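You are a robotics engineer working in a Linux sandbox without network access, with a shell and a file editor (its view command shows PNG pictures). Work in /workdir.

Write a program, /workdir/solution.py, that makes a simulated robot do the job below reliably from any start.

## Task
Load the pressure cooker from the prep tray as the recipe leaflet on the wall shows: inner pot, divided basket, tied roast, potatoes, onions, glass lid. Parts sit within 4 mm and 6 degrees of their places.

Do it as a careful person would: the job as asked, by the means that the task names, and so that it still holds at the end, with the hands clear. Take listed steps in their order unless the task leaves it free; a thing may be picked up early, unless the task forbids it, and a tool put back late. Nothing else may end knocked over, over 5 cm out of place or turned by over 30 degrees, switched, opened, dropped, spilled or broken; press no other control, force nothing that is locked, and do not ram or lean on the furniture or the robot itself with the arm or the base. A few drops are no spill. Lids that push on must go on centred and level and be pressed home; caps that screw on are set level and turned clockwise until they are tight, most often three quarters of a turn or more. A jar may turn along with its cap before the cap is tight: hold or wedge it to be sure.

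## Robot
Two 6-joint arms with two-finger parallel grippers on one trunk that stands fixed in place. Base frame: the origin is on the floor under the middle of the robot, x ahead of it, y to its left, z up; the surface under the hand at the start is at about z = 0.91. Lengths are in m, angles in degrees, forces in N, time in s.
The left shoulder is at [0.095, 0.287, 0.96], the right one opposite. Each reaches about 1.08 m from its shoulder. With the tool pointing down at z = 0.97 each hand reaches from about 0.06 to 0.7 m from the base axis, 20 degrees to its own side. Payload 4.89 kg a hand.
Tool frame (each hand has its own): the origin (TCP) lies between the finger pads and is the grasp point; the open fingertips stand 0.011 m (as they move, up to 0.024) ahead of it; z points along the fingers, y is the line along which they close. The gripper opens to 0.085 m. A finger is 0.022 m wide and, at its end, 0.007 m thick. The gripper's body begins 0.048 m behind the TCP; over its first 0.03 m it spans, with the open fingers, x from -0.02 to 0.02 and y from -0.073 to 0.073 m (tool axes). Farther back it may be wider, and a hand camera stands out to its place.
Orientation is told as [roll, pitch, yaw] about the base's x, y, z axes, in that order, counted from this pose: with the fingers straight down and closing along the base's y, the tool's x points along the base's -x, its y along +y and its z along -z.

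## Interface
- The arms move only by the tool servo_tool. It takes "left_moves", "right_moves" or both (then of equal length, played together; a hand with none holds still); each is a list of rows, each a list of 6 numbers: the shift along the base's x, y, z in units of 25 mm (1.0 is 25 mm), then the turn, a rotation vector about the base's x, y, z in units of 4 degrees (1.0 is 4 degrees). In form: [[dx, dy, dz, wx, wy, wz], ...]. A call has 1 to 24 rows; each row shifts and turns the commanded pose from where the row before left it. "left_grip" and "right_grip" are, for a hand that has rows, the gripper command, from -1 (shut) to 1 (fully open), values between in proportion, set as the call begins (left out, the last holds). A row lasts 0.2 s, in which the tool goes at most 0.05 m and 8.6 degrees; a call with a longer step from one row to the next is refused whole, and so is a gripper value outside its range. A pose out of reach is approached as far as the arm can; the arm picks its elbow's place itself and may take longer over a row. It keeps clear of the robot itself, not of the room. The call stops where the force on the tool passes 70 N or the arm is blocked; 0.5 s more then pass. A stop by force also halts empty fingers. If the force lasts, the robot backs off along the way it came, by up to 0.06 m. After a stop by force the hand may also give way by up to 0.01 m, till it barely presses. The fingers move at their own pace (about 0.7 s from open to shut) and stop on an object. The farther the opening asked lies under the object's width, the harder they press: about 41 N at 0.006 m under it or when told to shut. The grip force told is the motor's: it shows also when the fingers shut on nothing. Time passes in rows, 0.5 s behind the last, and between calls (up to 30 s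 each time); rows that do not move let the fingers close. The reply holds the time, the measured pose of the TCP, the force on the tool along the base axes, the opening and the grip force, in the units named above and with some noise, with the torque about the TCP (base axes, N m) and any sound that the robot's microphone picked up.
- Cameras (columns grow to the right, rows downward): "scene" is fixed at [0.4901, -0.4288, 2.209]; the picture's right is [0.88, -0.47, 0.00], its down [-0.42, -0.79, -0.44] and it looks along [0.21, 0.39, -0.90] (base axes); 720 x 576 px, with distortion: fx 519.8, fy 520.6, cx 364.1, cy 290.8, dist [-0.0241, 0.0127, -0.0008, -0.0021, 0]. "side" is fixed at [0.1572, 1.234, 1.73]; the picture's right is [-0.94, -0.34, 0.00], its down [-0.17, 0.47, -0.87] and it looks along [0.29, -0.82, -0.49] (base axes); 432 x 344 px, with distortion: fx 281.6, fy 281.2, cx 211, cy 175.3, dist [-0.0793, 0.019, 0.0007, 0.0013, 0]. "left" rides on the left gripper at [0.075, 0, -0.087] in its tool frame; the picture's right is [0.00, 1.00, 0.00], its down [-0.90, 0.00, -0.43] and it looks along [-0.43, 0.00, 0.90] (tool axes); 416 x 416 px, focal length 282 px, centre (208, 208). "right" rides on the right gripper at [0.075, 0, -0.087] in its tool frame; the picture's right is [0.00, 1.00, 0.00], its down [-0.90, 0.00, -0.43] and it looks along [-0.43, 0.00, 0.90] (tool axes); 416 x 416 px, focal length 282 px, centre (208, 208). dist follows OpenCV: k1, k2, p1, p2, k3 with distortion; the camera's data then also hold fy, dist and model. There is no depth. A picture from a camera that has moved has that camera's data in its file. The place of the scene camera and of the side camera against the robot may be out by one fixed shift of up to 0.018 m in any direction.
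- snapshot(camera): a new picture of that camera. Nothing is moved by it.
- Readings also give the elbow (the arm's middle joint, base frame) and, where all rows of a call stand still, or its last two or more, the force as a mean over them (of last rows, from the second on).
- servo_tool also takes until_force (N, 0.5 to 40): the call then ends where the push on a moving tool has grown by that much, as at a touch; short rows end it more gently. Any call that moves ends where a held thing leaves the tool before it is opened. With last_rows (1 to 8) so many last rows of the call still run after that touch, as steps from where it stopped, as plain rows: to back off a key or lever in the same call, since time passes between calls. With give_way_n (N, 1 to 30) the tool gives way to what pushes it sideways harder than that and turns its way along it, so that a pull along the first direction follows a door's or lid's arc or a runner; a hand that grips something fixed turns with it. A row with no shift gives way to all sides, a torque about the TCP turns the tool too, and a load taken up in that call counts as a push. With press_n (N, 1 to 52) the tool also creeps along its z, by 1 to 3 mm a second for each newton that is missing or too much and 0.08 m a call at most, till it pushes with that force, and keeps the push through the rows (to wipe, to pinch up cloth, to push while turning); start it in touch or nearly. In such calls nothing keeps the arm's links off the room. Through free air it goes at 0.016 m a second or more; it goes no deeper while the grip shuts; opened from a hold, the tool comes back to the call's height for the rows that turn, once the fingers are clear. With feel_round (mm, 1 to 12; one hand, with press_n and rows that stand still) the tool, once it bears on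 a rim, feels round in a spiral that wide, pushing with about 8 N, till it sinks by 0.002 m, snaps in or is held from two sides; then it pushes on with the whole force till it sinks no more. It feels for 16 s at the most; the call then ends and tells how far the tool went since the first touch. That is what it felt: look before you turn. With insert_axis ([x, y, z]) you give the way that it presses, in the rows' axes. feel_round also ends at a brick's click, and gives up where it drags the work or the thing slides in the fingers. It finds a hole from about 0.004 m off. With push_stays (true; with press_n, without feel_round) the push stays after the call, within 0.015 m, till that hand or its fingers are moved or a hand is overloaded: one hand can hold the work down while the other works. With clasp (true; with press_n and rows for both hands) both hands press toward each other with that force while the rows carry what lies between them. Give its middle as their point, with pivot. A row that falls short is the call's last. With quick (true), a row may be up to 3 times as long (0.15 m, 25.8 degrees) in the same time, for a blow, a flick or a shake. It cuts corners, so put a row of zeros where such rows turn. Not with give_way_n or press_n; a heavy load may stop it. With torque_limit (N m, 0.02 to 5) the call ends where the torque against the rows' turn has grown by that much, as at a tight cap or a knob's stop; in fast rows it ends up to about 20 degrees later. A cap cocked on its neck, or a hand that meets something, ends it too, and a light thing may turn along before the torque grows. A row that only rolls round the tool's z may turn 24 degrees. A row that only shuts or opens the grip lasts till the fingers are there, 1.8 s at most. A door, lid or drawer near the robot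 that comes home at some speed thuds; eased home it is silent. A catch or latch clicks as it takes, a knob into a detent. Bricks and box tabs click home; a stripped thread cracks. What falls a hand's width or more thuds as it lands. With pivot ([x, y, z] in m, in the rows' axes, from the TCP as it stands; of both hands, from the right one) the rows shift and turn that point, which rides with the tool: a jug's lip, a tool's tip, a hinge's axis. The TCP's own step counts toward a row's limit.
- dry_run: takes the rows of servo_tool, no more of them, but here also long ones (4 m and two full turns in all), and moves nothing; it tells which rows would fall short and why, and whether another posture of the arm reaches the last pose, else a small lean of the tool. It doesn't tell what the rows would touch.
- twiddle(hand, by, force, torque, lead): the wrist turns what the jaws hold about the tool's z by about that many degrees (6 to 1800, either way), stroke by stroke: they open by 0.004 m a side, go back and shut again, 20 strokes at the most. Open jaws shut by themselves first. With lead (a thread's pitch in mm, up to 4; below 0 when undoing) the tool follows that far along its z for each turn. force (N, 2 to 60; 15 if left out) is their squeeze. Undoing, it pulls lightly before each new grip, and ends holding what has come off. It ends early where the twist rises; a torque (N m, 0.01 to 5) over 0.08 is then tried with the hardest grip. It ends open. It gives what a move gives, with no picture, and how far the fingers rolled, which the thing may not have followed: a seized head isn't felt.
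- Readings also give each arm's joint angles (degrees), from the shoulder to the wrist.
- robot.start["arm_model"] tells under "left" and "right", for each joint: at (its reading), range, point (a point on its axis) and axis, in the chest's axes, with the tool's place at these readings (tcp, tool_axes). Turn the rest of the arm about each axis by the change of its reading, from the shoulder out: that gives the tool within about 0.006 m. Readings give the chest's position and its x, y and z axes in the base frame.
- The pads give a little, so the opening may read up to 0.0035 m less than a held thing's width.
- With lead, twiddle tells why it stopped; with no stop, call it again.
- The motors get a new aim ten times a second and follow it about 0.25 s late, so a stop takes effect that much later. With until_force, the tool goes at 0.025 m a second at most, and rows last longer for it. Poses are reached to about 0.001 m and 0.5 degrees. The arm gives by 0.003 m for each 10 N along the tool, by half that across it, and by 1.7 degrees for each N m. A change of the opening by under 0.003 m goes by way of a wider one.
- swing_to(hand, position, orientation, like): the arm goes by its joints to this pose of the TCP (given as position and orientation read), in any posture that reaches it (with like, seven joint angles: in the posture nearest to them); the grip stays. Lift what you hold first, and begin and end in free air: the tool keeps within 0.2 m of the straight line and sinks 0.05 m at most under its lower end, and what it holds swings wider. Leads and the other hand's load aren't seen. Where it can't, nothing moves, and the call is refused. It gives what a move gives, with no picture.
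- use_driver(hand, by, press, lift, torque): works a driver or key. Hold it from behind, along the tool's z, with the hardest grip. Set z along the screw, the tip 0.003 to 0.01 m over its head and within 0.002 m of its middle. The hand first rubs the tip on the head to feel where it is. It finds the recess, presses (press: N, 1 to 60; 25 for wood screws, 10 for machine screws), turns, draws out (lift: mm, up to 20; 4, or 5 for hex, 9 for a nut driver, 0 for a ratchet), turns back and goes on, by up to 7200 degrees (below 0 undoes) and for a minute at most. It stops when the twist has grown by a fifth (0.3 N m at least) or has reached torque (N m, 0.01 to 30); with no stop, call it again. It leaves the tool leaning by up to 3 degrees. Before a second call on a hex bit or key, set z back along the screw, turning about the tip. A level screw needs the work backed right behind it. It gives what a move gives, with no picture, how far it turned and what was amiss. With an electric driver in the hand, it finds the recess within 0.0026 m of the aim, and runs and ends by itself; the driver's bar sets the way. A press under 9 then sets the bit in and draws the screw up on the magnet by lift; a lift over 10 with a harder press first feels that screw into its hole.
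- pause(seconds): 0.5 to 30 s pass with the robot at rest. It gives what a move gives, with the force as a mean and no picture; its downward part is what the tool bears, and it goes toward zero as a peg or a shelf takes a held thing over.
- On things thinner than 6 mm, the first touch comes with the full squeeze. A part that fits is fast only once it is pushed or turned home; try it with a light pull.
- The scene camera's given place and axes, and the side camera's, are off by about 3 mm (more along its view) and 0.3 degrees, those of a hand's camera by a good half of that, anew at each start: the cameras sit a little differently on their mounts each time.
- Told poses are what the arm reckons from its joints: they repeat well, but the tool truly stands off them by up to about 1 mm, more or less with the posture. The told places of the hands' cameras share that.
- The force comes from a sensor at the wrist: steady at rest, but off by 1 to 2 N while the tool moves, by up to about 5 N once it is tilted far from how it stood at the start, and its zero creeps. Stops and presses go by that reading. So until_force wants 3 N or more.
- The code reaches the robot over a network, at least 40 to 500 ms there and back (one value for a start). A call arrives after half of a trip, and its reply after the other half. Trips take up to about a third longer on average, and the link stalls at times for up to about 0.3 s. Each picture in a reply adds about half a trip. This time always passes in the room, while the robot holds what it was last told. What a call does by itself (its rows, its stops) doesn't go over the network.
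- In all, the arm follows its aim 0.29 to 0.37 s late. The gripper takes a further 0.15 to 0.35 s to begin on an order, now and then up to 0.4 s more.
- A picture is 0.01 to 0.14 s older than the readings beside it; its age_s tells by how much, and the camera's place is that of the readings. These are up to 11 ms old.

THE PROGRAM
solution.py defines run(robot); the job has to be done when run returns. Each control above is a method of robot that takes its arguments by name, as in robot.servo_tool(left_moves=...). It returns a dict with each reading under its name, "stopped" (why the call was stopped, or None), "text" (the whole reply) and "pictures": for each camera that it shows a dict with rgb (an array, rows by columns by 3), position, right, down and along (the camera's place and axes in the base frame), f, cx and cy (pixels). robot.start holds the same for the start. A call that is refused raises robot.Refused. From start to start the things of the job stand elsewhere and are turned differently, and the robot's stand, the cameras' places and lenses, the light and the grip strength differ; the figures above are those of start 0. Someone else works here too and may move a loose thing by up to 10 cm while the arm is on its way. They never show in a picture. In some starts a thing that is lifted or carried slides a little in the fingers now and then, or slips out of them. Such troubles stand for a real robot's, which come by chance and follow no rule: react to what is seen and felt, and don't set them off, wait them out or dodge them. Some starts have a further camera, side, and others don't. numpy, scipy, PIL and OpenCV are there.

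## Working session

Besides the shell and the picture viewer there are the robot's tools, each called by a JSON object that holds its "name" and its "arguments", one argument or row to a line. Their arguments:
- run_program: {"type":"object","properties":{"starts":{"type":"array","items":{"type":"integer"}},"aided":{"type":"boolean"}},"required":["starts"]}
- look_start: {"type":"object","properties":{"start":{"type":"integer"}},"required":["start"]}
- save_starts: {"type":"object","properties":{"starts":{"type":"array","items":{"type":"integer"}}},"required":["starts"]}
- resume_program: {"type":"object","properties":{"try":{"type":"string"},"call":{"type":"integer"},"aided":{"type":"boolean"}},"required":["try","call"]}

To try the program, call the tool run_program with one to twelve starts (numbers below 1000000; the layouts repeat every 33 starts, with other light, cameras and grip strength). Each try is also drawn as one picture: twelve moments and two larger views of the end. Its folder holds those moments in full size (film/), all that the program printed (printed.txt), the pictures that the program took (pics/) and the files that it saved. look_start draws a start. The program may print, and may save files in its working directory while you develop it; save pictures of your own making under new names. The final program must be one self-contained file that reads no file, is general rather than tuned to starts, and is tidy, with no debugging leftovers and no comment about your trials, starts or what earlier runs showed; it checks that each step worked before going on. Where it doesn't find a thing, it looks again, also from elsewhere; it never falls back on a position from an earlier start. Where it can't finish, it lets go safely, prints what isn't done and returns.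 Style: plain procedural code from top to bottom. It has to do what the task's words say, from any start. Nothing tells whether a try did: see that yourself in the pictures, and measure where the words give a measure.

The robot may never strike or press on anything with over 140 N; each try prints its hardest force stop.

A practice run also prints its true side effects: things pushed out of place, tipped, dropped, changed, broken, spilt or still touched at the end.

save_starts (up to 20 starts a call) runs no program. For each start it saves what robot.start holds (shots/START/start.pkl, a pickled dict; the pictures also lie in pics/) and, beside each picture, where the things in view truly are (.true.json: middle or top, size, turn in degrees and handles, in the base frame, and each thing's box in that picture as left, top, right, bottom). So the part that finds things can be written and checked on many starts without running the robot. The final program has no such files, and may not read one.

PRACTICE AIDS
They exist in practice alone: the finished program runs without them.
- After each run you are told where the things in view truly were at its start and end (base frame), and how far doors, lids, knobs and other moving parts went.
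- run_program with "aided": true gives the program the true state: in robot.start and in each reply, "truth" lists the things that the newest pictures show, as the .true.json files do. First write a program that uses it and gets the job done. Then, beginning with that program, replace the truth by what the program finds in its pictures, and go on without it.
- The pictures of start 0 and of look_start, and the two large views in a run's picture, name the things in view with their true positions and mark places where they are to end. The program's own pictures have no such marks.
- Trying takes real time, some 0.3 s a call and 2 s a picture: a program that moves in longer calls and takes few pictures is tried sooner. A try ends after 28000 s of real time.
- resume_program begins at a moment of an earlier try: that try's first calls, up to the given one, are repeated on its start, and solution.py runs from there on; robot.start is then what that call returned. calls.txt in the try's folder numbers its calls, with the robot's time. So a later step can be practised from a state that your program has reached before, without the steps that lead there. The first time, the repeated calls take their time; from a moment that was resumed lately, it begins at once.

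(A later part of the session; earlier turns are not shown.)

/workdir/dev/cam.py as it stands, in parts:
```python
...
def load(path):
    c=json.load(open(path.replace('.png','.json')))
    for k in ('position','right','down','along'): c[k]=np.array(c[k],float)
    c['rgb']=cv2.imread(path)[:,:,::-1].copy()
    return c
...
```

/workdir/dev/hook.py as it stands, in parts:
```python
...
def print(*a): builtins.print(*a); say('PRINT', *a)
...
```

{"name": "run_program", "arguments": {
  "starts": [670,675,676,677,678,680,685,686,687,688,689,691],
  "aided": false
}}

```text
start 670: the program ran to its end; ended at 1160 s after 462 calls; force stops 0; side effects: none; picture: runs/049_start670/film.png
truly, at the start (base frame, m): inner pot middle [0.436, 0.61, 0.992], turned -85.0 degrees; roasting basket middle [0.379, 0.36, 0.977], turned 114.0 degrees; basket divider middle [0.4, 0.114, 0.955], turned -91.0 degrees; basket divider middle [0.399, 0.069, 0.955], turned -91.0 degrees; tied roast middle [0.374, 0.003, 0.942], turned 177.0 degrees; red potato middle [0.351, -0.086, 0.935], turned -91.0 degrees; white onion middle [0.441, -0.089, 0.936], turned -91.0 degrees; red potato middle [0.312, -0.171, 0.935], turned -108.0 degrees; white onion middle [0.446, -0.272, 0.932], turned 44.0 degrees; glass lid middle [0.704, 0.556, 0.935], turned -90.0 degrees; rice paddle middle [0.568, -0.162, 0.915], turned -87.0 degrees; plus key middle [0.557, 0.222, 1.068], slid to -0.0 (shut 0.0, open 0.002); beef roast middle [0.679, -0.394, 0.94]; minus key middle [0.56, 0.309, 1.068], slid to -0.0 (shut 0.0, open 0.002); side plate middle [0.68, -0.4, 0.92], turned -90.0 degrees; steam key middle [0.557, 0.23, 1.022], slid to -0.0 (shut 0.0, open 0.002)
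truly, at the end (base frame, m): inner pot middle [0.715, 0.259, 1.078], turned -92.0 degrees; roasting basket middle [0.715, 0.259, 1.065], turned 88.0 degrees; basket divider middle [0.714, 0.224, 1.055], turned -92.0 degrees; basket divider middle [0.716, 0.294, 1.055], turned -92.0 degrees; tied roast middle [0.714, 0.259, 1.042], turned 178.0 degrees; red potato middle [0.738, 0.195, 1.035], turned -169.0 degrees; white onion middle [0.743, 0.322, 1.036], turned -17.0 degrees; red potato middle [0.687, 0.196, 1.035], turned 151.0 degrees; white onion middle [0.69, 0.324, 1.036], turned 160.0 degrees; glass lid middle [0.715, 0.259, 1.179], turned -91.0 degrees; rice key middle [0.56, 0.301, 1.022], slid to -0.0 (shut 0.0, open 0.002); meat key middle [0.558, 0.266, 1.022], slid to -0.0 (shut 0.0, open 0.002); sear key middle [0.56, 0.301, 0.993], slid to -0.0 (shut 0.0, open 0.002)
truly, parts that move: plus key slides from 0 (shut) to 2 (open) mm: -0 at the start, -0 to -0 on the way, -0 at the end; minus key slides from 0 (shut) to 2 (open) mm: -0 at the start, -0 to -0 on the way, -0 at the end; steam key slides from 0 (shut) to 2 (open) mm: -0 at the start, -0 to -0 on the way, -0 at the end; meat key slides from 0 (shut) to 2 (open) mm: -0 at the start, -0 to -0 on the way, -0 at the end; rice key slides from 0 (shut) to 2 (open) mm: -0 at the start, -0 to -0 on the way, -0 at the end; warm key slides from 0 (shut) to 2 (open) mm: -0 at the start, -0 to -0 on the way, -0 at the end; box front inner flap turns from 0 (shut) to 150 (open) degrees: -0 at the start, -0 to -0 on the way, -0 at the end; box near outer flap turns from 0 (shut) to 150 (open) degrees: 6.4 at the start, 6.4 to 6.4 on the way, 6.4 at the end
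inner pot: the pot has slid in the fingers as far as its lip
The cooker is loaded.

start 675: the program ran to its end; ended at 1187 s after 552 calls; force stops 0; side effects: none; picture: runs/049_start675/film.png
truly, at the start (base frame, m): inner pot middle [0.477, 0.756, 0.992], turned -83.0 degrees; roasting basket middle [0.465, 0.395, 0.979], turned -90.0 degrees; basket divider middle [0.465, 0.255, 0.955], turned -90.0 degrees; basket divider middle [0.465, 0.21, 0.955], turned -90.0 degrees; tied roast middle [0.465, 0.137, 0.942], turned 2.0 degrees; red potato middle [0.42, 0.053, 0.935], turned -90.0 degrees; white onion middle [0.389, -0.118, 0.932], turned 34.0 degrees; red potato middle [0.49, -0.169, 0.931], turned -37.0 degrees; white onion middle [0.524, -0.022, 0.936], turned 43.0 degrees; glass lid middle [0.755, 0.706, 0.935], turned -90.0 degrees; plus key middle [0.607, 0.371, 1.068], slid to -0.0 (shut 0.0, open 0.002); minus key middle [0.61, 0.459, 1.068], slid to -0.0 (shut 0.0, open 0.002); steam key middle [0.607, 0.379, 1.022], slid to -0.0 (shut 0.0, open 0.002); meat key middle [0.608, 0.415, 1.022], slid to -0.0 (shut 0.0, open 0.002); rice key middle [0.61, 0.451, 1.022], slid to -0.0 (shut 0.0, open 0.002); warm key middle [0.607, 0.379, 0.993], slid to -0.0 (shut 0.0, open 0.002)
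truly, at the end (base frame, m): inner pot middle [0.765, 0.409, 1.078], turned -93.0 degrees; roasting basket middle [0.766, 0.409, 1.065], turned -92.0 degrees; basket divider middle [0.766, 0.444, 1.055], turned -92.0 degrees; basket divider middle [0.764, 0.373, 1.055], turned -92.0 degrees; tied roast middle [0.766, 0.407, 1.042], turned -2.0 degrees; red potato middle [0.788, 0.343, 1.035], turned -175.0 degrees; white onion middle [0.743, 0.474, 1.036], turned 147.0 degrees; red potato middle [0.736, 0.345, 1.035], turned -154.0 degrees; white onion middle [0.793, 0.47, 1.036], turned 137.0 degrees; glass lid middle [0.765, 0.409, 1.179], turned -93.0 degrees; rice key middle [0.61, 0.451, 1.022], slid to -0.0 (shut 0.0, open 0.002); meat key middle [0.608, 0.415, 1.022], slid to -0.0 (shut 0.0, open 0.002); steam key middle [0.607, 0.379, 1.022], slid to -0.0 (shut 0.0, open 0.002); sear key middle [0.61, 0.451, 0.993], slid to -0.0 (shut 0.0, open 0.002); slow key middle [0.608, 0.415, 0.993], slid to -0.0 (shut 0.0, open 0.002); warm key middle [0.607, 0.379, 0.993], slid to -0.0 (shut 0.0, open 0.002)
truly, parts that move: plus key slides from 0 (shut) to 2 (open) mm: -0 at the start, -0 to -0 on the way, -0 at the end; minus key slides from 0 (shut) to 2 (open) mm: -0 at the start, -0 to -0 on the way, -0 at the end; steam key slides from 0 (shut) to 2 (open) mm: -0 at the start, -0 to -0 on the way, -0 at the end; meat key slides from 0 (shut) to 2 (open) mm: -0 at the start, -0 to -0 on the way, -0 at the end; rice key slides from 0 (shut) to 2 (open) mm: -0 at the start, -0 to -0 on the way, -0 at the end; warm key slides from 0 (shut) to 2 (open) mm: -0 at the start, -0 to -0 on the way, -0 at the end; sear key slides from 0 (shut) to 2 (open) mm: -0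 at the start, -0 to -0 on the way, -0 at the end; pot sensor slides from 0 (shut) to 4 (open) mm: -0 at the start, -0 to 4 on the way, 4 at the end
roast: the roast does not pass between the dividers
roast: the roast does not pass between the dividers
roast: the roast does not pass between the dividers
roast: stopped in row 6 (left hand): the held thing left the tool; the commanded pose is now the measured one
roast: not seen in its place
left divider: 7 mm and 0 degrees off
The cooker is loaded.

start 676: the program ran to its end; ended at 1321 s after 553 calls; force stops 0; side effects: none; picture: runs/049_start676/film.png
truly, at the start (base frame, m): inner pot middle [0.477, 0.413, 0.992], turned -84.0 degrees; roasting basket middle [0.45, 0.143, 0.977], turned 81.0 degrees; basket divider middle [0.465, -0.095, 0.955], turned -90.0 degrees; basket divider middle [0.465, -0.14, 0.955], turned -90.0 degrees; tied roast middle [0.465, -0.213, 0.942], turned 2.0 degrees; red potato middle [0.42, -0.297, 0.935], turned -90.0 degrees; white onion middle [0.501, -0.511, 0.932], turned 81.0 degrees; red potato middle [0.397, -0.46, 0.931], turned -141.0 degrees; white onion middle [0.535, -0.313, 0.936], turned -92.0 degrees; glass lid middle [0.754, 0.356, 0.935], turned -90.0 degrees; minus key middle [0.61, 0.109, 1.068], slid to -0.0 (shut 0.0, open 0.002); plus key middle [0.607, 0.021, 1.068], slid to -0.0 (shut 0.0, open 0.002); rice key middle [0.61, 0.101, 1.022], slid to -0.0 (shut 0.0, open 0.002); meat key middle [0.608, 0.065, 1.022], slid to -0.0 (shut 0.0, open 0.002); steam key middle [0.607, 0.029, 1.022], slid to -0.0 (shut 0.0, open 0.002); sear key middle [0.61, 0.101, 0.993], slid to -0.0 (shut 0.0, open 0.002)
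truly, at the end (base frame, m): inner pot middle [0.764, 0.061, 1.078], turned -92.0 degrees; roasting basket middle [0.764, 0.061, 1.065], turned 88.0 degrees; basket divider middle [0.766, 0.095, 1.055], turned -93.0 degrees; basket divider middle [0.762, 0.025, 1.055], turned -92.0 degrees; tied roast middle [0.765, 0.06, 1.042], turned -4.0 degrees; red potato middle [0.788, -0.004, 1.035], turned -168.0 degrees; white onion middle [0.794, 0.123, 1.036], turned 151.0 degrees; red potato middle [0.735, -0.001, 1.035], turned 108.0 degrees; white onion middle [0.742, 0.127, 1.036], turned 70.0 degrees; glass lid middle [0.764, 0.061, 1.179], turned -92.0 degrees; box front inner flap middle [0.788, 0.688, 1.255], turned to -0.0 degrees (shut 0.0, open 150.0); box near outer flap middle [0.84, 0.555, 1.27], turned to 6.4 degrees (shut 0.0, open 150.0)
truly, parts that move: minus key slides from 0 (shut) to 2 (open) mm: -0 at the start, -0 to -0 on the way, -0 at the end; plus key slides from 0 (shut) to 2 (open) mm: -0 at the start, -0 to -0 on the way, -0 at the end; rice key slides from 0 (shut) to 2 (open) mm: -0 at the start, -0 to -0 on the way, -0 at the end; meat key slides from 0 (shut) to 2 (open) mm: -0 at the start, -0 to -0 on the way, -0 at the end; steam key slides from 0 (shut) to 2 (open) mm: -0 at the start, -0 to -0 on the way, -0 at the end; sear key slides from 0 (shut) to 2 (open) mm: -0 at the start, -0 to -0 on the way, -0 at the end; box front inner flap turns from 0 (shut) to 150 (open) degrees: -0 at the start, -0 to -0 on the way, -0 at the end; box near outer flap turns from 0 (shut) to 150 (open) degrees: 6.4 at the start, 6.4 to 6.4 on the way, 6.4 at the end
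basket: the basket is no longer where it was seen
basket: the basket is no longer where it was seen
basket: the basket is no longer where it was seen
second onion: the onion is not held as it should be
second onion: not seen in its place
The cooker is loaded.

start 677: the program ran to its end; ended at 1026 s after 374 calls; force stops 0; side effects: none; picture: runs/049_start677/film.png
truly, at the start (base frame, m): inner pot middle [0.482, 0.698, 0.992], turned -7.0 degrees; roasting basket middle [0.422, 0.423, 0.977], turned -91.0 degrees; basket divider middle [0.465, 0.205, 0.955], turned -90.0 degrees; basket divider middle [0.465, 0.16, 0.955], turned -90.0 degrees; tied roast middle [0.465, 0.087, 0.942], turned 2.0 degrees; red potato middle [0.42, 0.003, 0.935], turned -90.0 degrees; white onion middle [0.51, 0.003, 0.936], turned -90.0 degrees; red potato middle [0.483, -0.186, 0.931], turned -32.0 degrees; white onion middle [0.487, -0.072, 0.936], turned 94.0 degrees; glass lid middle [0.755, 0.656, 0.935], turned -90.0 degrees; minus key middle [0.61, 0.409, 1.068], slid to -0.0 (shut 0.0, open 0.002); plus key middle [0.607, 0.321, 1.068], slid to -0.0 (shut 0.0, open 0.002); rice key middle [0.61, 0.401, 1.022], slid to -0.0 (shut 0.0, open 0.002); meat key middle [0.608, 0.365, 1.022], slid to -0.0 (shut 0.0, open 0.002); steam key middle [0.607, 0.329, 1.022], slid to -0.0 (shut 0.0, open 0.002); sear key middle [0.61, 0.401, 0.993], slid to -0.0 (shut 0.0, open 0.002)
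truly, at the end (base frame, m): inner pot middle [0.764, 0.36, 1.078], turned -20.0 degrees; roasting basket middle [0.765, 0.36, 1.065], turned -92.0 degrees; basket divider middle [0.766, 0.395, 1.055], turned -92.0 degrees; basket divider middle [0.764, 0.325, 1.055], turned -92.0 degrees; tied roast middle [0.765, 0.361, 1.042], turned -4.0 degrees; red potato middle [0.789, 0.295, 1.035], turned -167.0 degrees; white onion middle [0.792, 0.422, 1.036], turned -4.0 degrees; red potato middle [0.737, 0.295, 1.035], turned -149.0 degrees; white onion middle [0.743, 0.425, 1.036], turned -153.0 degrees; glass lid middle [0.764, 0.36, 1.179], turned -93.0 degrees; rice key middle [0.61, 0.401, 1.022], slid to -0.0 (shut 0.0, open 0.002); meat key middle [0.608, 0.365, 1.022], slid to -0.0 (shut 0.0, open 0.002)
truly, parts that move: minus key slides from 0 (shut) to 2 (open) mm: -0 at the start, -0 to -0 on the way, -0 at the end; plus key slides from 0 (shut) to 2 (open) mm: -0 at the start, -0 to -0 on the way, -0 at the end; rice key slides from 0 (shut) to 2 (open) mm: -0 at the start, -0 to -0 on the way, -0 at the end; meat key slides from 0 (shut) to 2 (open) mm: -0 at the start, -0 to -0 on the way, -0 at the end; steam key slides from 0 (shut) to 2 (open) mm: -0 at the start, -0 to -0 on the way, -0 at the end; sear key slides from 0 (shut) to 2 (open) mm: -0 at the start, -0 to -0 on the way, -0 at the end; pot sensor slides from 0 (shut) to 4 (open) mm: -0 at the start, -0 to 4 on the way, 4 at the end; start key slides from 0 (shut) to 2 (open) mm: -0 at the start, -0 to -0 on the way, -0 at the end
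first onion: the onion is no longer where it was seen
The cooker is loaded.

start 678: the program ran to its end; ended at 1064 s after 428 calls; force stops 0; side effects: none; picture: runs/049_start678/film.png
truly, at the start (base frame, m): inner pot middle [0.53, 0.565, 0.992], turned -82.0 degrees; roasting basket middle [0.487, 0.212, 0.979], turned 64.0 degrees; basket divider middle [0.515, 0.055, 0.955], turned -90.0 degrees; basket divider middle [0.515, 0.01, 0.955], turned -90.0 degrees; tied roast middle [0.515, -0.063, 0.942], turned 2.0 degrees; red potato middle [0.47, -0.147, 0.935], turned -90.0 degrees; white onion middle [0.56, -0.147, 0.936], turned -90.0 degrees; red potato middle [0.401, -0.273, 0.931], turned 68.0 degrees; white onion middle [0.599, -0.372, 0.932], turned 132.0 degrees; glass lid middle [0.805, 0.506, 0.935], turned -90.0 degrees; plus key middle [0.657, 0.171, 1.068], slid to -0.0 (shut 0.0, open 0.002); minus key middle [0.66, 0.259, 1.068], slid to -0.0 (shut 0.0, open 0.002); prep tray middle [0.515, 0.025, 0.921], turned -90.0 degrees; steam key middle [0.657, 0.179, 1.022], slid to -0.0 (shut 0.0, open 0.002); meat key middle [0.658, 0.215, 1.022], slid to -0.0 (shut 0.0, open 0.002); rice key middle [0.66, 0.251, 1.022], slid to -0.0 (shut 0.0, open 0.002)
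truly, at the end (base frame, m): inner pot middle [0.814, 0.21, 1.078], turned -92.0 degrees; roasting basket middle [0.815, 0.209, 1.065], turned 88.0 degrees; basket divider middle [0.816, 0.244, 1.055], turned -92.0 degrees; basket divider middle [0.813, 0.175, 1.055], turned -92.0 degrees; tied roast middle [0.815, 0.209, 1.042], turned -5.0 degrees; red potato middle [0.838, 0.143, 1.035], turned -168.0 degrees; white onion middle [0.843, 0.272, 1.036], turned -18.0 degrees; red potato middle [0.785, 0.147, 1.035], turned -16.0 degrees; white onion middle [0.791, 0.274, 1.036], turned -106.0 degrees; glass lid middle [0.814, 0.21, 1.179], turned -93.0 degrees; minus key middle [0.66, 0.259, 1.068], slid to -0.0 (shut 0.0, open 0.002)
truly, parts that move: plus key slides from 0 (shut) to 2 (open) mm: -0 at the start, -0 to -0 on the way, -0 at the end; minus key slides from 0 (shut) to 2 (open) mm: -0 at the start, -0 to -0 on the way, -0 at the end; steam key slides from 0 (shut) to 2 (open) mm: -0 at the start, -0 to -0 on the way, -0 at the end; meat key slides from 0 (shut) to 2 (open) mm: -0 at the start, -0 to -0 on the way, -0 at the end; rice key slides from 0 (shut) to 2 (open) mm: -0 at the start, -0 to -0 on the way, -0 at the end; warm key slides from 0 (shut) to 2 (open) mm: -0 at the start, -0 to -0 on the way, -0 at the end; box front inner flap turns from 0 (shut) to 150 (open) degrees: -0 at the start, -0 to -0 on the way, -0 at the end; box near outer flap turns from 0 (shut) to 150 (open) degrees: 6.4 at the start, 6.4 to 6.4 on the way, 6.4 at the end
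second potato: the potato is no longer where it was seen
The cooker is loaded.

start 680: the program ran to its end; ended at 978 s after 425 calls; force stops 0; side effects: none; picture: runs/049_start680/film.png
truly, at the start (base frame, m): inner pot middle [0.48, 0.515, 0.992], turned -82.0 degrees; roasting basket middle [0.457, 0.167, 0.979], turned -91.0 degrees; basket divider middle [0.453, 0.027, 0.955], turned -91.0 degrees; basket divider middle [0.452, -0.018, 0.955], turned -91.0 degrees; tied roast middle [0.45, -0.091, 0.942], turned 1.0 degrees; red potato middle [0.403, -0.174, 0.935], turned -91.0 degrees; white onion middle [0.493, -0.176, 0.936], turned -91.0 degrees; red potato middle [0.396, -0.423, 0.931], turned 4.0 degrees; white onion middle [0.497, -0.373, 0.932], turned -164.0 degrees; glass lid middle [0.754, 0.456, 0.935], turned -90.0 degrees; plus key middle [0.607, 0.121, 1.068], slid to -0.0 (shut 0.0, open 0.002); minus key middle [0.61, 0.209, 1.068], slid to -0.0 (shut 0.0, open 0.002); steam key middle [0.607, 0.129, 1.022], slid to -0.0 (shut 0.0, open 0.002); meat key middle [0.608, 0.165, 1.022], slid to -0.0 (shut 0.0, open 0.002); rice key middle [0.61, 0.201, 1.022], slid to -0.0 (shut 0.0, open 0.002); warm key middle [0.607, 0.129, 0.993], slid to -0.0 (shut 0.0, open 0.002)
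truly, at the end (base frame, m): inner pot middle [0.765, 0.159, 1.078], turned -92.0 degrees; roasting basket middle [0.765, 0.16, 1.065], turned -93.0 degrees; basket divider middle [0.764, 0.125, 1.055], turned -92.0 degrees; basket divider middle [0.766, 0.196, 1.055], turned -93.0 degrees; tied roast middle [0.765, 0.162, 1.042], turned -5.0 degrees; red potato middle [0.787, 0.096, 1.035], turned -169.0 degrees; white onion middle [0.793, 0.222, 1.036], turned -14.0 degrees; red potato middle [0.737, 0.098, 1.035], turned -101.0 degrees; white onion middle [0.743, 0.226, 1.036], turned -54.0 degrees; glass lid middle [0.765, 0.159, 1.179], turned -92.0 degrees
truly, parts that move: plus key slides from 0 (shut) to 2 (open) mm: -0 at the start, -0 to -0 on the way, -0 at the end; minus key slides from 0 (shut) to 2 (open) mm: -0 at the start, -0 to -0 on the way, -0 at the end; steam key slides from 0 (shut) to 2 (open) mm: -0 at the start, -0 to -0 on the way, -0 at the end; meat key slides from 0 (shut) to 2 (open) mm: -0 at the start, -0 to -0 on the way, -0 at the end; rice key slides from 0 (shut) to 2 (open) mm: -0 at the start, -0 to -0 on the way, -0 at the end; warm key slides from 0 (shut) to 2 (open) mm: -0 at the start, -0 to -0 on the way, -0 at the end; box front inner flap turns from 0 (shut) to 150 (open) degrees: -0 at the start, -0 to -0 on the way, -0 at the end; box near outer flap turns from 0 (shut) to 150 (open) degrees: 6.4 at the start, 6.4 to 6.4 on the way, 6.4 at the end
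second onion: the onion is no longer where it was seen
The cooker is loaded.

start 685: the program ran to its end; ended at 1277 s after 547 calls; force stops 0; side effects: none; picture: runs/049_start685/film.png
truly, at the start (base frame, m): inner pot middle [0.529, 0.461, 0.992], turned -82.0 degrees; roasting basket middle [0.485, 0.177, 0.977], turned -94.0 degrees; basket divider middle [0.513, -0.037, 0.955], turned -90.0 degrees; basket divider middle [0.513, -0.082, 0.955], turned -90.0 degrees; tied roast middle [0.528, -0.138, 0.942], turned -175.0 degrees; red potato middle [0.468, -0.239, 0.935], turned -90.0 degrees; white onion middle [0.548, -0.41, 0.932], turned 25.0 degrees; red potato middle [0.539, -0.495, 0.931], turned 90.0 degrees; white onion middle [0.577, -0.307, 0.936], turned 175.0 degrees; glass lid middle [0.804, 0.406, 0.935], turned -90.0 degrees; minus key middle [0.66, 0.159, 1.068], slid to -0.0 (shut 0.0, open 0.002); plus key middle [0.657, 0.071, 1.068], slid to -0.0 (shut 0.0, open 0.002); meat key middle [0.658, 0.115, 1.022], slid to -0.0 (shut 0.0, open 0.002); rice key middle [0.66, 0.151, 1.022], slid to -0.0 (shut 0.0, open 0.002); steam key middle [0.657, 0.079, 1.022], slid to -0.0 (shut 0.0, open 0.002); slow key middle [0.658, 0.115, 0.993], slid to -0.0 (shut 0.0, open 0.002)
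truly, at the end (base frame, m): inner pot middle [0.815, 0.11, 1.078], turned -94.0 degrees; roasting basket middle [0.815, 0.11, 1.065], turned -94.0 degrees; basket divider middle [0.818, 0.144, 1.055], turned -94.0 degrees; basket divider middle [0.814, 0.076, 1.055], turned -94.0 degrees; tied roast middle [0.815, 0.109, 1.042], turned 174.0 degrees; red potato middle [0.836, 0.044, 1.035], turned -172.0 degrees; white onion middle [0.794, 0.174, 1.036], turned 133.0 degrees; red potato middle [0.784, 0.048, 1.035], turned 11.0 degrees; white onion middle [0.846, 0.171, 1.036], turned -115.0 degrees; glass lid middle [0.815, 0.11, 1.179], turned -94.0 degrees
truly, parts that move: minus key slides from 0 (shut) to 2 (open) mm: -0 at the start, -0 to -0 on the way, -0 at the end; plus key slides from 0 (shut) to 2 (open) mm: -0 at the start, -0 to -0 on the way, -0 at the end; meat key slides from 0 (shut) to 2 (open) mm: -0 at the start, -0 to -0 on the way, -0 at the end; rice key slides from 0 (shut) to 2 (open) mm: -0 at the start, -0 to -0 on the way, -0 at the end; steam key slides from 0 (shut) to 2 (open) mm: -0 at the start, -0 to -0 on the way, -0 at the end; slow key slides from 0 (shut) to 2 (open) mm: -0 at the start, -0 to -0 on the way, -0 at the end; box front inner flap turns from 0 (shut) to 150 (open) degrees: -0 at the start, -0 to -0 on the way, -0 at the end; box near outer flap turns from 0 (shut) to 150 (open) degrees: 6.4 at the start, 6.4 to 6.4 on the way, 6.4 at the end
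The cooker is loaded.

start 686: the program ran to its end; ended at 1046 s after 392 calls; force stops 0; side effects: none; picture: runs/049_start686/film.png
truly, at the start (base frame, m): inner pot middle [0.443, 0.693, 0.992], turned 5.0 degrees; roasting basket middle [0.453, 0.351, 0.979], turned -89.0 degrees; basket divider middle [0.457, 0.211, 0.955], turned -89.0 degrees; basket divider middle [0.458, 0.166, 0.955], turned -89.0 degrees; tied roast middle [0.436, 0.092, 0.942], turned 170.0 degrees; red potato middle [0.416, 0.008, 0.935], turned -89.0 degrees; white onion middle [0.506, 0.01, 0.936], turned -89.0 degrees; red potato middle [0.418, -0.06, 0.935], turned -39.0 degrees; white onion middle [0.427, -0.167, 0.932], turned 89.0 degrees; glass lid middle [0.755, 0.656, 0.935], turned -90.0 degrees; minus key middle [0.61, 0.409, 1.068], slid to -0.0 (shut 0.0, open 0.002); plus key middle [0.607, 0.321, 1.068], slid to -0.0 (shut 0.0, open 0.002); rice key middle [0.61, 0.401, 1.022], slid to -0.0 (shut 0.0, open 0.002); meat key middle [0.608, 0.365, 1.022], slid to -0.0 (shut 0.0, open 0.002); steam key middle [0.607, 0.329, 1.022], slid to -0.0 (shut 0.0, open 0.002); sear key middle [0.61, 0.401, 0.993], slid to -0.0 (shut 0.0, open 0.002)
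truly, at the end (base frame, m): inner pot middle [0.766, 0.36, 1.078], turned -3.0 degrees; roasting basket middle [0.765, 0.36, 1.065], turned -92.0 degrees; basket divider middle [0.767, 0.396, 1.055], turned -92.0 degrees; basket divider middle [0.765, 0.326, 1.055], turned -92.0 degrees; tied roast middle [0.765, 0.36, 1.042], turned 177.0 degrees; red potato middle [0.79, 0.296, 1.035], turned -107.0 degrees; white onion middle [0.793, 0.423, 1.036], turned -15.0 degrees; red potato middle [0.738, 0.298, 1.035], turned -156.0 degrees; white onion middle [0.743, 0.425, 1.036], turned -144.0 degrees; glass lid middle [0.766, 0.36, 1.179], turned -93.0 degrees; steam key middle [0.607, 0.329, 1.022], slid to -0.0 (shut 0.0, open 0.002)
truly, parts that move: minus key slides from 0 (shut) to 2 (open) mm: -0 at the start, -0 to -0 on the way, -0 at the end; plus key slides from 0 (shut) to 2 (open) mm: -0 at the start, -0 to -0 on the way, -0 at the end; rice key slides from 0 (shut) to 2 (open) mm: -0 at the start, -0 to -0 on the way, -0 at the end; meat key slides from 0 (shut) to 2 (open) mm: -0 at the start, -0 to -0 on the way, -0 at the end; steam key slides from 0 (shut) to 2 (open) mm: -0 at the start, -0 to -0 on the way, -0 at the end; sear key slides from 0 (shut) to 2 (open) mm: -0 at the start, -0 to -0 on the way, -0 at the end; pot sensor slides from 0 (shut) to 4 (open) mm: -0 at the start, -0 to 4 on the way, 4 at the end; start key slides from 0 (shut) to 2 (open) mm: -0 at the start, -0 to -0 on the way, -0 at the end
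inner pot: the inner pot is not held as it should be
The cooker is loaded.

start 687: the program ran to its end; ended at 916 s after 356 calls; force stops 0; side effects: none; picture: runs/049_start687/film.png
truly, at the start (base frame, m): inner pot middle [0.48, 0.815, 0.992], turned -82.0 degrees; roasting basket middle [0.465, 0.445, 0.979], turned -90.0 degrees; basket divider middle [0.465, 0.305, 0.955], turned -90.0 degrees; basket divider middle [0.465, 0.26, 0.955], turned -90.0 degrees; tied roast middle [0.465, 0.187, 0.942], turned 2.0 degrees; red potato middle [0.42, 0.103, 0.935], turned -90.0 degrees; white onion middle [0.51, 0.103, 0.936], turned -90.0 degrees; red potato middle [0.363, -0.046, 0.931], turned -37.0 degrees; white onion middle [0.497, -0.057, 0.932], turned -16.0 degrees; glass lid middle [0.755, 0.756, 0.935], turned -90.0 degrees; rice paddle middle [0.618, 0.037, 0.915], turned -87.0 degrees; plus key middle [0.607, 0.421, 1.068], slid to -0.0 (shut 0.0, open 0.002); minus key middle [0.61, 0.509, 1.068], slid to -0.0 (shut 0.0, open 0.002); prep tray middle [0.465, 0.275, 0.921], turned -90.0 degrees; steam key middle [0.607, 0.429, 1.022], slid to -0.0 (shut 0.0, open 0.002); meat key middle [0.608, 0.465, 1.022], slid to -0.0 (shut 0.0, open 0.002)
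truly, at the end (base frame, m): inner pot middle [0.764, 0.459, 1.078], turned -92.0 degrees; roasting basket middle [0.766, 0.459, 1.065], turned -92.0 degrees; basket divider middle [0.764, 0.424, 1.055], turned -92.0 degrees; basket divider middle [0.766, 0.495, 1.055], turned -92.0 degrees; tied roast middle [0.766, 0.459, 1.042], turned -2.0 degrees; red potato middle [0.79, 0.394, 1.035], turned -168.0 degrees; white onion middle [0.794, 0.52, 1.036], turned -18.0 degrees; red potato middle [0.745, 0.399, 1.035], turned -157.0 degrees; white onion middle [0.742, 0.524, 1.036], turned 156.0 degrees; glass lid middle [0.764, 0.459, 1.179], turned -92.0 degrees; minus key middle [0.61, 0.509, 1.068], slid to -0.0 (shut 0.0, open 0.002); rice key middle [0.61, 0.501, 1.022], slid to -0.0 (shut 0.0, open 0.002); meat key middle [0.608, 0.465, 1.022], slid to -0.0 (shut 0.0, open 0.002); steam key middle [0.607, 0.429, 1.022], slid to -0.0 (shut 0.0, open 0.002); sear key middle [0.61, 0.501, 0.993], slid to -0.0 (shut 0.0, open 0.002); slow key middle [0.608, 0.465, 0.993], slid to -0.0 (shut 0.0, open 0.002)
truly, parts that move: plus key slides from 0 (shut) to 2 (open) mm: -0 at the start, -0 to -0 on the way, -0 at the end; minus key slides from 0 (shut) to 2 (open) mm: -0 at the start, -0 to -0 on the way, -0 at the end; steam key slides from 0 (shut) to 2 (open) mm: -0 at the start, -0 to -0 on the way, -0 at the end; meat key slides from 0 (shut) to 2 (open) mm: -0 at the start, -0 to -0 on the way, -0 at the end; rice key slides from 0 (shut) to 2 (open) mm: -0 at the start, -0 to -0 on the way, -0 at the end; warm key slides from 0 (shut) to 2 (open) mm: -0 at the start, -0 to -0 on the way, -0 at the end; sear key slides from 0 (shut) to 2 (open) mm: -0 at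 the start, -0 to -0 on the way, -0 at the end; pot sensor slides from 0 (shut) to 4 (open) mm: -0 at the start, -0 to -0 on the way, -0 at the end
The cooker is loaded.

start 688: the program ran to its end; ended at 855 s after 371 calls; force stops 0; side effects: none; picture: runs/049_start688/film.png
truly, at the start (base frame, m): inner pot middle [0.429, 0.746, 0.992], turned 2.0 degrees; roasting basket middle [0.409, 0.41, 0.979], turned -91.0 degrees; basket divider middle [0.406, 0.27, 0.955], turned -91.0 degrees; basket divider middle [0.405, 0.225, 0.955], turned -91.0 degrees; tied roast middle [0.403, 0.152, 0.942], turned 1.0 degrees; red potato middle [0.356, 0.069, 0.935], turned -91.0 degrees; white onion middle [0.445, 0.067, 0.936], turned -91.0 degrees; red potato middle [0.349, -0.021, 0.936], turned -131.0 degrees; white onion middle [0.495, -0.168, 0.932], turned -87.0 degrees; glass lid middle [0.704, 0.706, 0.935], turned -90.0 degrees; beef roast middle [0.679, -0.244, 0.94]; side plate middle [0.68, -0.25, 0.92], turned -90.0 degrees; plus key middle [0.557, 0.372, 1.068], slid to -0.0 (shut 0.0, open 0.002); onion middle [0.695, -0.44, 0.953], turned -90.0 degrees; carrot middle [0.572, -0.485, 0.933], turned -93.0 degrees; minus key middle [0.56, 0.459, 1.068], slid to -0.0 (shut 0.0, open 0.002)
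truly, at the end (base frame, m): inner pot middle [0.714, 0.41, 1.078], turned -2.0 degrees; roasting basket middle [0.715, 0.41, 1.065], turned -91.0 degrees; basket divider middle [0.714, 0.376, 1.055], turned -91.0 degrees; basket divider middle [0.716, 0.445, 1.055], turned -91.0 degrees; tied roast middle [0.715, 0.41, 1.042], turned -4.0 degrees; red potato middle [0.738, 0.347, 1.035], turned -167.0 degrees; white onion middle [0.742, 0.474, 1.036], turned -21.0 degrees; red potato middle [0.688, 0.348, 1.035], turned 110.0 degrees; white onion middle [0.691, 0.474, 1.036], turned 26.0 degrees; glass lid middle [0.714, 0.41, 1.179], turned -92.0 degrees; minus key middle [0.56, 0.459, 1.068], slid to -0.0 (shut 0.0, open 0.002); plus key middle [0.557, 0.372, 1.068], slid to -0.0 (shut 0.0, open 0.002); rice key middle [0.56, 0.452, 1.022], slid to -0.0 (shut 0.0, open 0.002); meat key middle [0.558, 0.416, 1.022], slid to -0.0 (shut 0.0, open 0.002); steam key middle [0.557, 0.38, 1.022], slid to -0.0 (shut 0.0, open 0.002); sear key middle [0.56, 0.452, 0.993], slid to -0.0 (shut 0.0, open 0.002)
truly, parts that move: plus key slides from 0 (shut) to 2 (open) mm: -0 at the start, -0 to -0 on the way, -0 at the end; minus key slides from 0 (shut) to 2 (open) mm: -0 at the start, -0 to -0 on the way, -0 at the end; steam key slides from 0 (shut) to 2 (open) mm: -0 at the start, -0 to -0 on the way, -0 at the end; meat key slides from 0 (shut) to 2 (open) mm: -0 at the start, -0 to -0 on the way, -0 at the end; rice key slides from 0 (shut) to 2 (open) mm: -0 at the start, -0 to -0 on the way, -0 at the end; warm key slides from 0 (shut) to 2 (open) mm: -0 at the start, -0 to -0 on the way, -0 at the end; box near outer flap turns from 0 (shut) to 150 (open) degrees: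 6.4 at the start, 6.4 to 6.4 on the way, 6.4 at the end; sear key slides from 0 (shut) to 2 (open) mm: -0 at the start, -0 to -0 on the way, -0 at the end
second potato: the potato is no longer where it was seen
The cooker is loaded.

start 689: the program ran to its end; ended at 905 s after 393 calls; force stops 0; side effects: none; picture: runs/049_start689/film.png
truly, at the start (base frame, m): inner pot middle [0.43, 0.715, 0.992], turned -82.0 degrees; roasting basket middle [0.397, 0.354, 0.979], turned -97.0 degrees; basket divider middle [0.407, 0.213, 0.955], turned -90.0 degrees; basket divider middle [0.407, 0.168, 0.955], turned -90.0 degrees; tied roast middle [0.373, 0.111, 0.942], turned -8.0 degrees; red potato middle [0.364, 0.015, 0.935], turned -88.0 degrees; white onion middle [0.452, 0.011, 0.936], turned -90.0 degrees; red potato middle [0.494, 0.098, 0.935], turned -45.0 degrees; white onion middle [0.475, -0.071, 0.936], turned 70.0 degrees; glass lid middle [0.704, 0.656, 0.935], turned -90.0 degrees; minus key middle [0.56, 0.409, 1.068], slid to -0.0 (shut 0.0, open 0.002); plus key middle [0.557, 0.322, 1.068], slid to -0.0 (shut 0.0, open 0.002); rice key middle [0.56, 0.401, 1.022], slid to -0.0 (shut 0.0, open 0.002); meat key middle [0.558, 0.365, 1.022], slid to -0.0 (shut 0.0, open 0.002); steam key middle [0.557, 0.33, 1.022], slid to -0.0 (shut 0.0, open 0.002); sear key middle [0.56, 0.401, 0.993], slid to -0.0 (shut 0.0, open 0.002)
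truly, at the end (base frame, m): inner pot middle [0.714, 0.36, 1.078], turned -92.0 degrees; roasting basket middle [0.715, 0.36, 1.065], turned -92.0 degrees; basket divider middle [0.717, 0.395, 1.055], turned -92.0 degrees; basket divider middle [0.714, 0.325, 1.055], turned -92.0 degrees; tied roast middle [0.714, 0.36, 1.042], turned -2.0 degrees; red potato middle [0.739, 0.297, 1.035], turned 133.0 degrees; white onion middle [0.743, 0.424, 1.036], turned -6.0 degrees; red potato middle [0.686, 0.297, 1.035], turned -116.0 degrees; white onion middle [0.692, 0.425, 1.036], turned -176.0 degrees; glass lid middle [0.714, 0.36, 1.179], turned -92.0 degrees; rice key middle [0.56, 0.401, 1.022], slid to -0.0 (shut 0.0, open 0.002); sear key middle [0.56, 0.401, 0.993], slid to -0.0 (shut 0.0, open 0.002); slow key middle [0.558, 0.366, 0.993], slid to -0.0 (shut 0.0, open 0.002); cancel key middle [0.559, 0.391, 0.961], slid to -0.0 (shut 0.0, open 0.002)
truly, parts that move: minus key slides from 0 (shut) to 2 (open) mm: -0 at the start, -0 to -0 on the way, -0 at the end; plus key slides from 0 (shut) to 2 (open) mm: -0 at the start, -0 to -0 on the way, -0 at the end; rice key slides from 0 (shut) to 2 (open) mm: -0 at the start, -0 to -0 on the way, -0 at the end; meat key slides from 0 (shut) to 2 (open) mm: -0 at the start, -0 to -0 on the way, -0 at the end; steam key slides from 0 (shut) to 2 (open) mm: -0 at the start, -0 to -0 on the way, -0 at the end; sear key slides from 0 (shut) to 2 (open) mm: -0 at the start, -0 to -0 on the way, -0 at the end; box near outer flap turns from 0 (shut) to 150 (open) degrees: 6.4 at the start, 6.4 to 6.4 on the way, 6.4 at the end; box front inner flap turns from 0 (shut) to 150 (open) degrees: -0 at the start, -0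 to -0 on the way, -0 at the end
first potato: the potato is no longer where it was seen
The cooker is loaded.

start 691: the program ran to its end; ended at 1155 s after 493 calls; force stops 0; side effects: none; picture: runs/049_start691/film.png
truly, at the start (base frame, m): inner pot middle [0.48, 0.665, 0.992], turned -82.0 degrees; roasting basket middle [0.459, 0.357, 0.979], turned -167.0 degrees; basket divider middle [0.465, 0.155, 0.955], turned -90.0 degrees; basket divider middle [0.465, 0.11, 0.955], turned -90.0 degrees; tied roast middle [0.465, 0.037, 0.942], turned 2.0 degrees; red potato middle [0.42, -0.047, 0.935], turned -90.0 degrees; white onion middle [0.51, -0.047, 0.936], turned -90.0 degrees; red potato middle [0.548, -0.265, 0.931], turned 3.0 degrees; white onion middle [0.469, -0.192, 0.932], turned 76.0 degrees; glass lid middle [0.755, 0.606, 0.935], turned -90.0 degrees; minus key middle [0.61, 0.359, 1.068], slid to -0.0 (shut 0.0, open 0.002); plus key middle [0.607, 0.271, 1.068], slid to -0.0 (shut 0.0, open 0.002); rice key middle [0.61, 0.351, 1.022], slid to -0.0 (shut 0.0, open 0.002); meat key middle [0.608, 0.315, 1.022], slid to -0.0 (shut 0.0, open 0.002); steam key middle [0.607, 0.279, 1.022], slid to -0.0 (shut 0.0, open 0.002); sear key middle [0.61, 0.351, 0.993], slid to -0.0 (shut 0.0, open 0.002)
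truly, at the end (base frame, m): inner pot middle [0.765, 0.311, 1.078], turned -93.0 degrees; roasting basket middle [0.766, 0.309, 1.065], turned -93.0 degrees; basket divider middle [0.767, 0.345, 1.055], turned -93.0 degrees; basket divider middle [0.763, 0.274, 1.055], turned -93.0 degrees; tied roast middle [0.765, 0.309, 1.042], turned -3.0 degrees; red potato middle [0.789, 0.245, 1.035], turned -171.0 degrees; white onion middle [0.794, 0.371, 1.036], turned -16.0 degrees; red potato middle [0.736, 0.248, 1.035], turned -75.0 degrees; white onion middle [0.744, 0.374, 1.036], turned -175.0 degrees; glass lid middle [0.765, 0.311, 1.179], turned -94.0 degrees; rice key middle [0.61, 0.351, 1.022], slid to -0.0 (shut 0.0, open 0.002); meat key middle [0.608, 0.315, 1.022], slid to -0.0 (shut 0.0, open 0.002); sear key middle [0.61, 0.351, 0.993], slid to -0.0 (shut 0.0, open 0.002); steam key middle [0.607, 0.279, 1.022], slid to -0.0 (shut 0.0, open 0.002)
truly, parts that move: minus key slides from 0 (shut) to 2 (open) mm: -0 at the start, -0 to -0 on the way, -0 at the end; plus key slides from 0 (shut) to 2 (open) mm: -0 at the start, -0 to -0 on the way, -0 at the end; rice key slides from 0 (shut) to 2 (open) mm: -0 at the start, -0 to -0 on the way, -0 at the end; meat key slides from 0 (shut) to 2 (open) mm: -0 at the start, -0 to -0 on the way, -0 at the end; steam key slides from 0 (shut) to 2 (open) mm: -0 at the start, -0 to -0 on the way, -0 at the end; sear key slides from 0 (shut) to 2 (open) mm: -0 at the start, -0 to -0 on the way, -0 at the end; box near outer flap turns from 0 (shut) to 150 (open) degrees: 6.4 at the start, 6.4 to 6.4 on the way, 6.4 at the end; box front inner flap turns from 0 (shut) to 150 (open) degrees: -0 at the start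, -0 to -0 on the way, -0 at the end
roast: the roast has rolled in the fingers and would not land square
roast: the roast has rolled in the fingers and would not land square
roast: the roast has rolled in the fingers and would not land square
The cooker is loaded.
```

```bash
cd /workdir && ls runs/049_start687 runs/049_start687/film && ls runs/049_start687/pics | tail -40 && cat dev/res.py && cat runs/049_start687/printed.txt | cut -c1-600 | tail -20
```

```text
runs/049_start687:
calls.txt
film
film.png
pics
printed.txt
solution.py

runs/049_start687/film:
00_0s.png
01_32s.png
02_79s.png
03_118s.png
04_157s.png
05_230s.png
06_289s.png
07_404s.png
08_504s.png
09_625s.png
10_866s.png
11_916s.png
222_left.json
222_left.png
228_left.json
228_left.png
231_left.json
231_left.png
248_left.json
248_left.png
253_left.json
253_left.png
256_left.json
256_left.png
273_left.json
273_left.png
290_left.json
290_left.png
296_left.json
296_left.png
299_left.json
299_left.png
317_left.json
317_left.png
336_left.json
336_left.png
340_left.json
340_left.png
343_left.json
343_left.png
358_left.json
358_left.png
363_left.json
363_left.png
366_left.json
366_left.png
389_left.json
389_left.png
392_left.json
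392_left.png
403_left.json
403_left.png
# final state of each try of a run, from the logged truth: python3 dev/res.py 025
import sys,glob,pickle,re,numpy as np
from scipy.spatial.transform import Rotation as R
for d in sorted(glob.glob('/workdir/runs/%s_*'%sys.argv[1]),key=lambda d:int(d.split('start')[-1])):
    L=pickle.load(open(d+'/log.pkl','rb')); c=None; last={}
    for e in L:
        g={}
        for x in e['truth']:
            if x['name']=='pressure cooker': c=x
            g.setdefault(x['name'],[]).append(x)
        for n,v in g.items():
            v=[x for x in v if c and np.hypot(*(np.array(x['centre'])-c['centre'])[:2])<0.12]
            if v and len(v)>=len(last.get(n,[])): last[n]=v
    psi=c['yaw']+90; out=[]
    for n,z,y0 in (('inner pot',1.078,None),('roasting basket',1.065,90),('basket divider',1.055,90),('tied roast',1.042,0),('red potato',1.035,None),('white onion',1.036,None),('glass lid',1.179,90)):
        for x in last.get(n,[]):
            p=R.from_euler('z',-psi,degrees=True).apply(np.array(x['centre'])-[*c['centre'][:2],z])*1000
            if n=='basket divider': p[1]-=35*np.sign(p[1])
            if n[:3] in('red','whi'): p[:2]-=np.sign(p[:2])*[25,64]
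            s='%s(%d,%d%s)'%({'inn':'pot','roa':'bask','bas':'div','tie':'roast','red':'p','whi':'o','gla':'lid'}[n[:3]],*np.round(p[:2]),',z%d'%round(p[2]) if abs(p[2])>1.4 else '')
            if y0 is not None:
                a=(x['yaw']-psi-y0+90)%180-90
                if abs(a)>=2: s+='y%d'%a
            if n=='inner pot': s+='f%d'%((x['yaw']-psi+90+9)%18-9)
            if x['tilt'] and n[:3] not in('red','whi'): s+='t%d'%x['tilt']
            out.append(s+('!' if np.linalg.norm(p)>4.01 else ''))
    N=open(d+'/notes.txt').read()
    print(d.split('start')[-1],' '.join(out),'| slides',N.count('release release<slide'),'stirs',N.count('press 48'),'| thud' if 'hud' in N else '')
The cooker is loaded.
```

View /workdir/runs/049_start687/film.png

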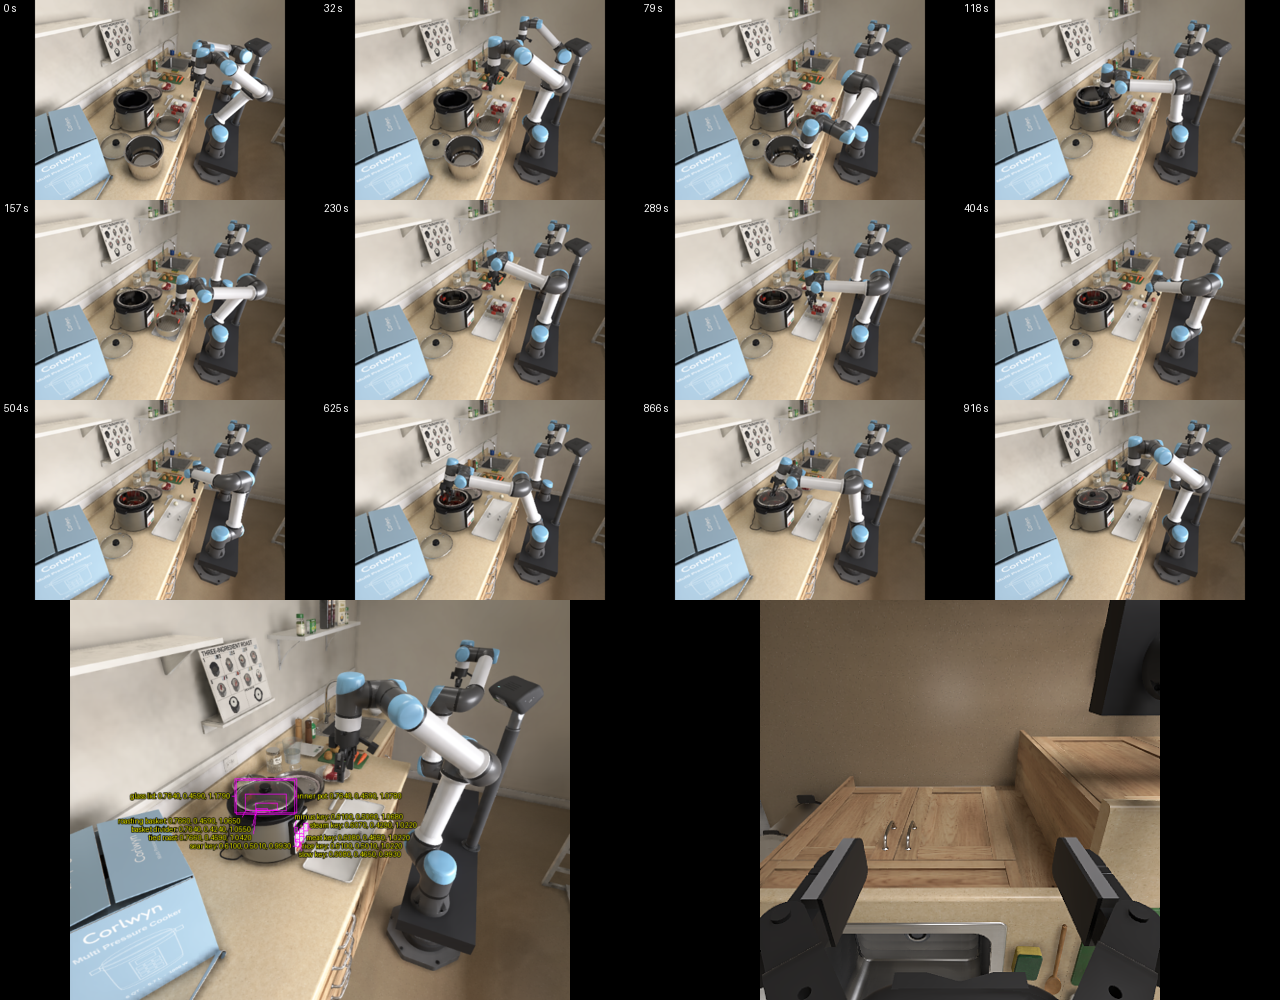

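```bash
cd /workdir && sed -n 1,5p runs/049_start687/calls.txt | cut -c1-300; grep -n snapshot runs/049_start687/calls.txt | cut -c1-100; cat > dev/mont.py <<'EOF'
import sys,glob,json,numpy as np,cv2
d=sys.argv[1]; ids=sys.argv[2:]
ims=[]
for i in ids:
    f=glob.glob('/workdir/runs/%s/pics/%03d_*.png'%(d,int(i)))[0]
    im=cv2.imread(f); cv2.putText(im,i,(5,20),0,0.7,(0,255,255),2); ims.append(im)
n=3 if len(ims)<=9 else 4
while len(ims)%n: ims.append(np.zeros_like(ims[0]))
cv2.imwrite('/workdir/view/a.png',np.vstack([np.hstack(ims[i:i+n]) for i in range(0,len(ims),n)]))
EOF
for f in runs/049_start687/pics/*.json; do python3 -c "
import json,sys
j=json.load(open('$f')); print('$f'[-14:], [round(x,3) for x in j['position']])"; done | tail -32; python3 dev/mont.py 049_start687 222 228 231 248 253 256 273 290 296 299 317 336
```

```text
1 5.7 s servo_tool
2 9.4 s servo_tool
3 13.8 s servo_tool
4 14.1 s snapshot
5 17.7 s servo_tool
4:4 14.1 s snapshot
6:6 18.0 s snapshot
8:8 22.0 s snapshot
12:12 34.9 s snapshot
14:14 38.9 s snapshot
17:17 59.7 s snapshot
19:19 65.2 s snapshot
23:23 72.9 s snapshot
27:27 81.7 s snapshot
48:48 146.1 s snapshot
51:51 151.5 s snapshot
54:54 159.5 s snapshot
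73:73 217.5 s snapshot
76:76 223.2 s snapshot
80:80 232.5 s snapshot
83:83 236.9 s snapshot
99:99 280.0 s snapshot
103:103 289.3 s snapshot
106:106 293.5 s snapshot
122:122 335.9 s snapshot
126:126 345.8 s snapshot
128:128 348.9 s snapshot
132:132 356.6 s snapshot
138:138 374.1 s snapshot
146:146 391.0 s snapshot
150:150 401.8 s snapshot
153:153 406.4 s snapshot
169:169 451.6 s snapshot
185:185 491.5 s snapshot
190:190 504.2 s snapshot
193:193 508.8 s snapshot
209:209 557.3 s snapshot
213:213 567.4 s snapshot
216:216 572.0 s snapshot
232:232 618.4 s snapshot
248:248 658.5 s snapshot
253:253 671.0 s snapshot
256:256 677.4 s snapshot
273:273 727.5 s snapshot
291:291 771.7 s snapshot
294:294 776.7 s snapshot
297:297 782.4 s snapshot
312:312 812.2 s snapshot
316:316 820.5 s snapshot
319:319 824.8 s snapshot
341:341 884.1 s snapshot
344:344 888.8 s snapshot
355:355 912.0 s snapshot
/126_left.json [0.679, 0.462, 1.258]
/130_left.json [0.412, 0.304, 1.174]
/134_left.json [0.388, 0.304, 1.151]
/152_left.json [0.679, 0.463, 1.258]
/157_left.json [0.406, 0.186, 1.156]
/159_left.json [0.388, 0.185, 1.111]
/163_left.json [0.389, 0.186, 1.041]
/170_left.json [0.691, 0.46, 1.248]
/179_left.json [0.679, 0.462, 1.258]
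/183_left.json [0.343, 0.103, 1.142]
/187_left.json [0.311, 0.077, 1.074]
/205_left.json [0.678, 0.428, 1.258]
/222_left.json [0.678, 0.428, 1.258]
/228_left.json [0.287, -0.047, 1.142]
/231_left.json [0.259, -0.073, 1.077]
/248_left.json [0.678, 0.426, 1.258]
/253_left.json [0.433, 0.102, 1.143]
/256_left.json [0.401, 0.129, 1.074]
/273_left.json [0.681, 0.497, 1.258]
/290_left.json [0.681, 0.498, 1.258]
/296_left.json [0.419, -0.058, 1.143]
/299_left.json [0.443, 0.034, 1.078]
/317_left.json [0.681, 0.497, 1.259]
/336_left.json [0.681, 0.497, 1.258]
/340_left.json [0.64, 0.458, 1.404]
/343_left.json [0.679, 0.463, 1.258]
/358_left.json [0.679, 0.462, 1.259]
/363_left.json [0.579, 0.674, 1.201]
/366_left.json [0.626, 0.696, 1.072]
/389_left.json [0.641, 0.458, 1.404]
/392_left.json [0.633, 0.397, 1.316]
/403_left.json [0.641, 0.458, 1.405]
```

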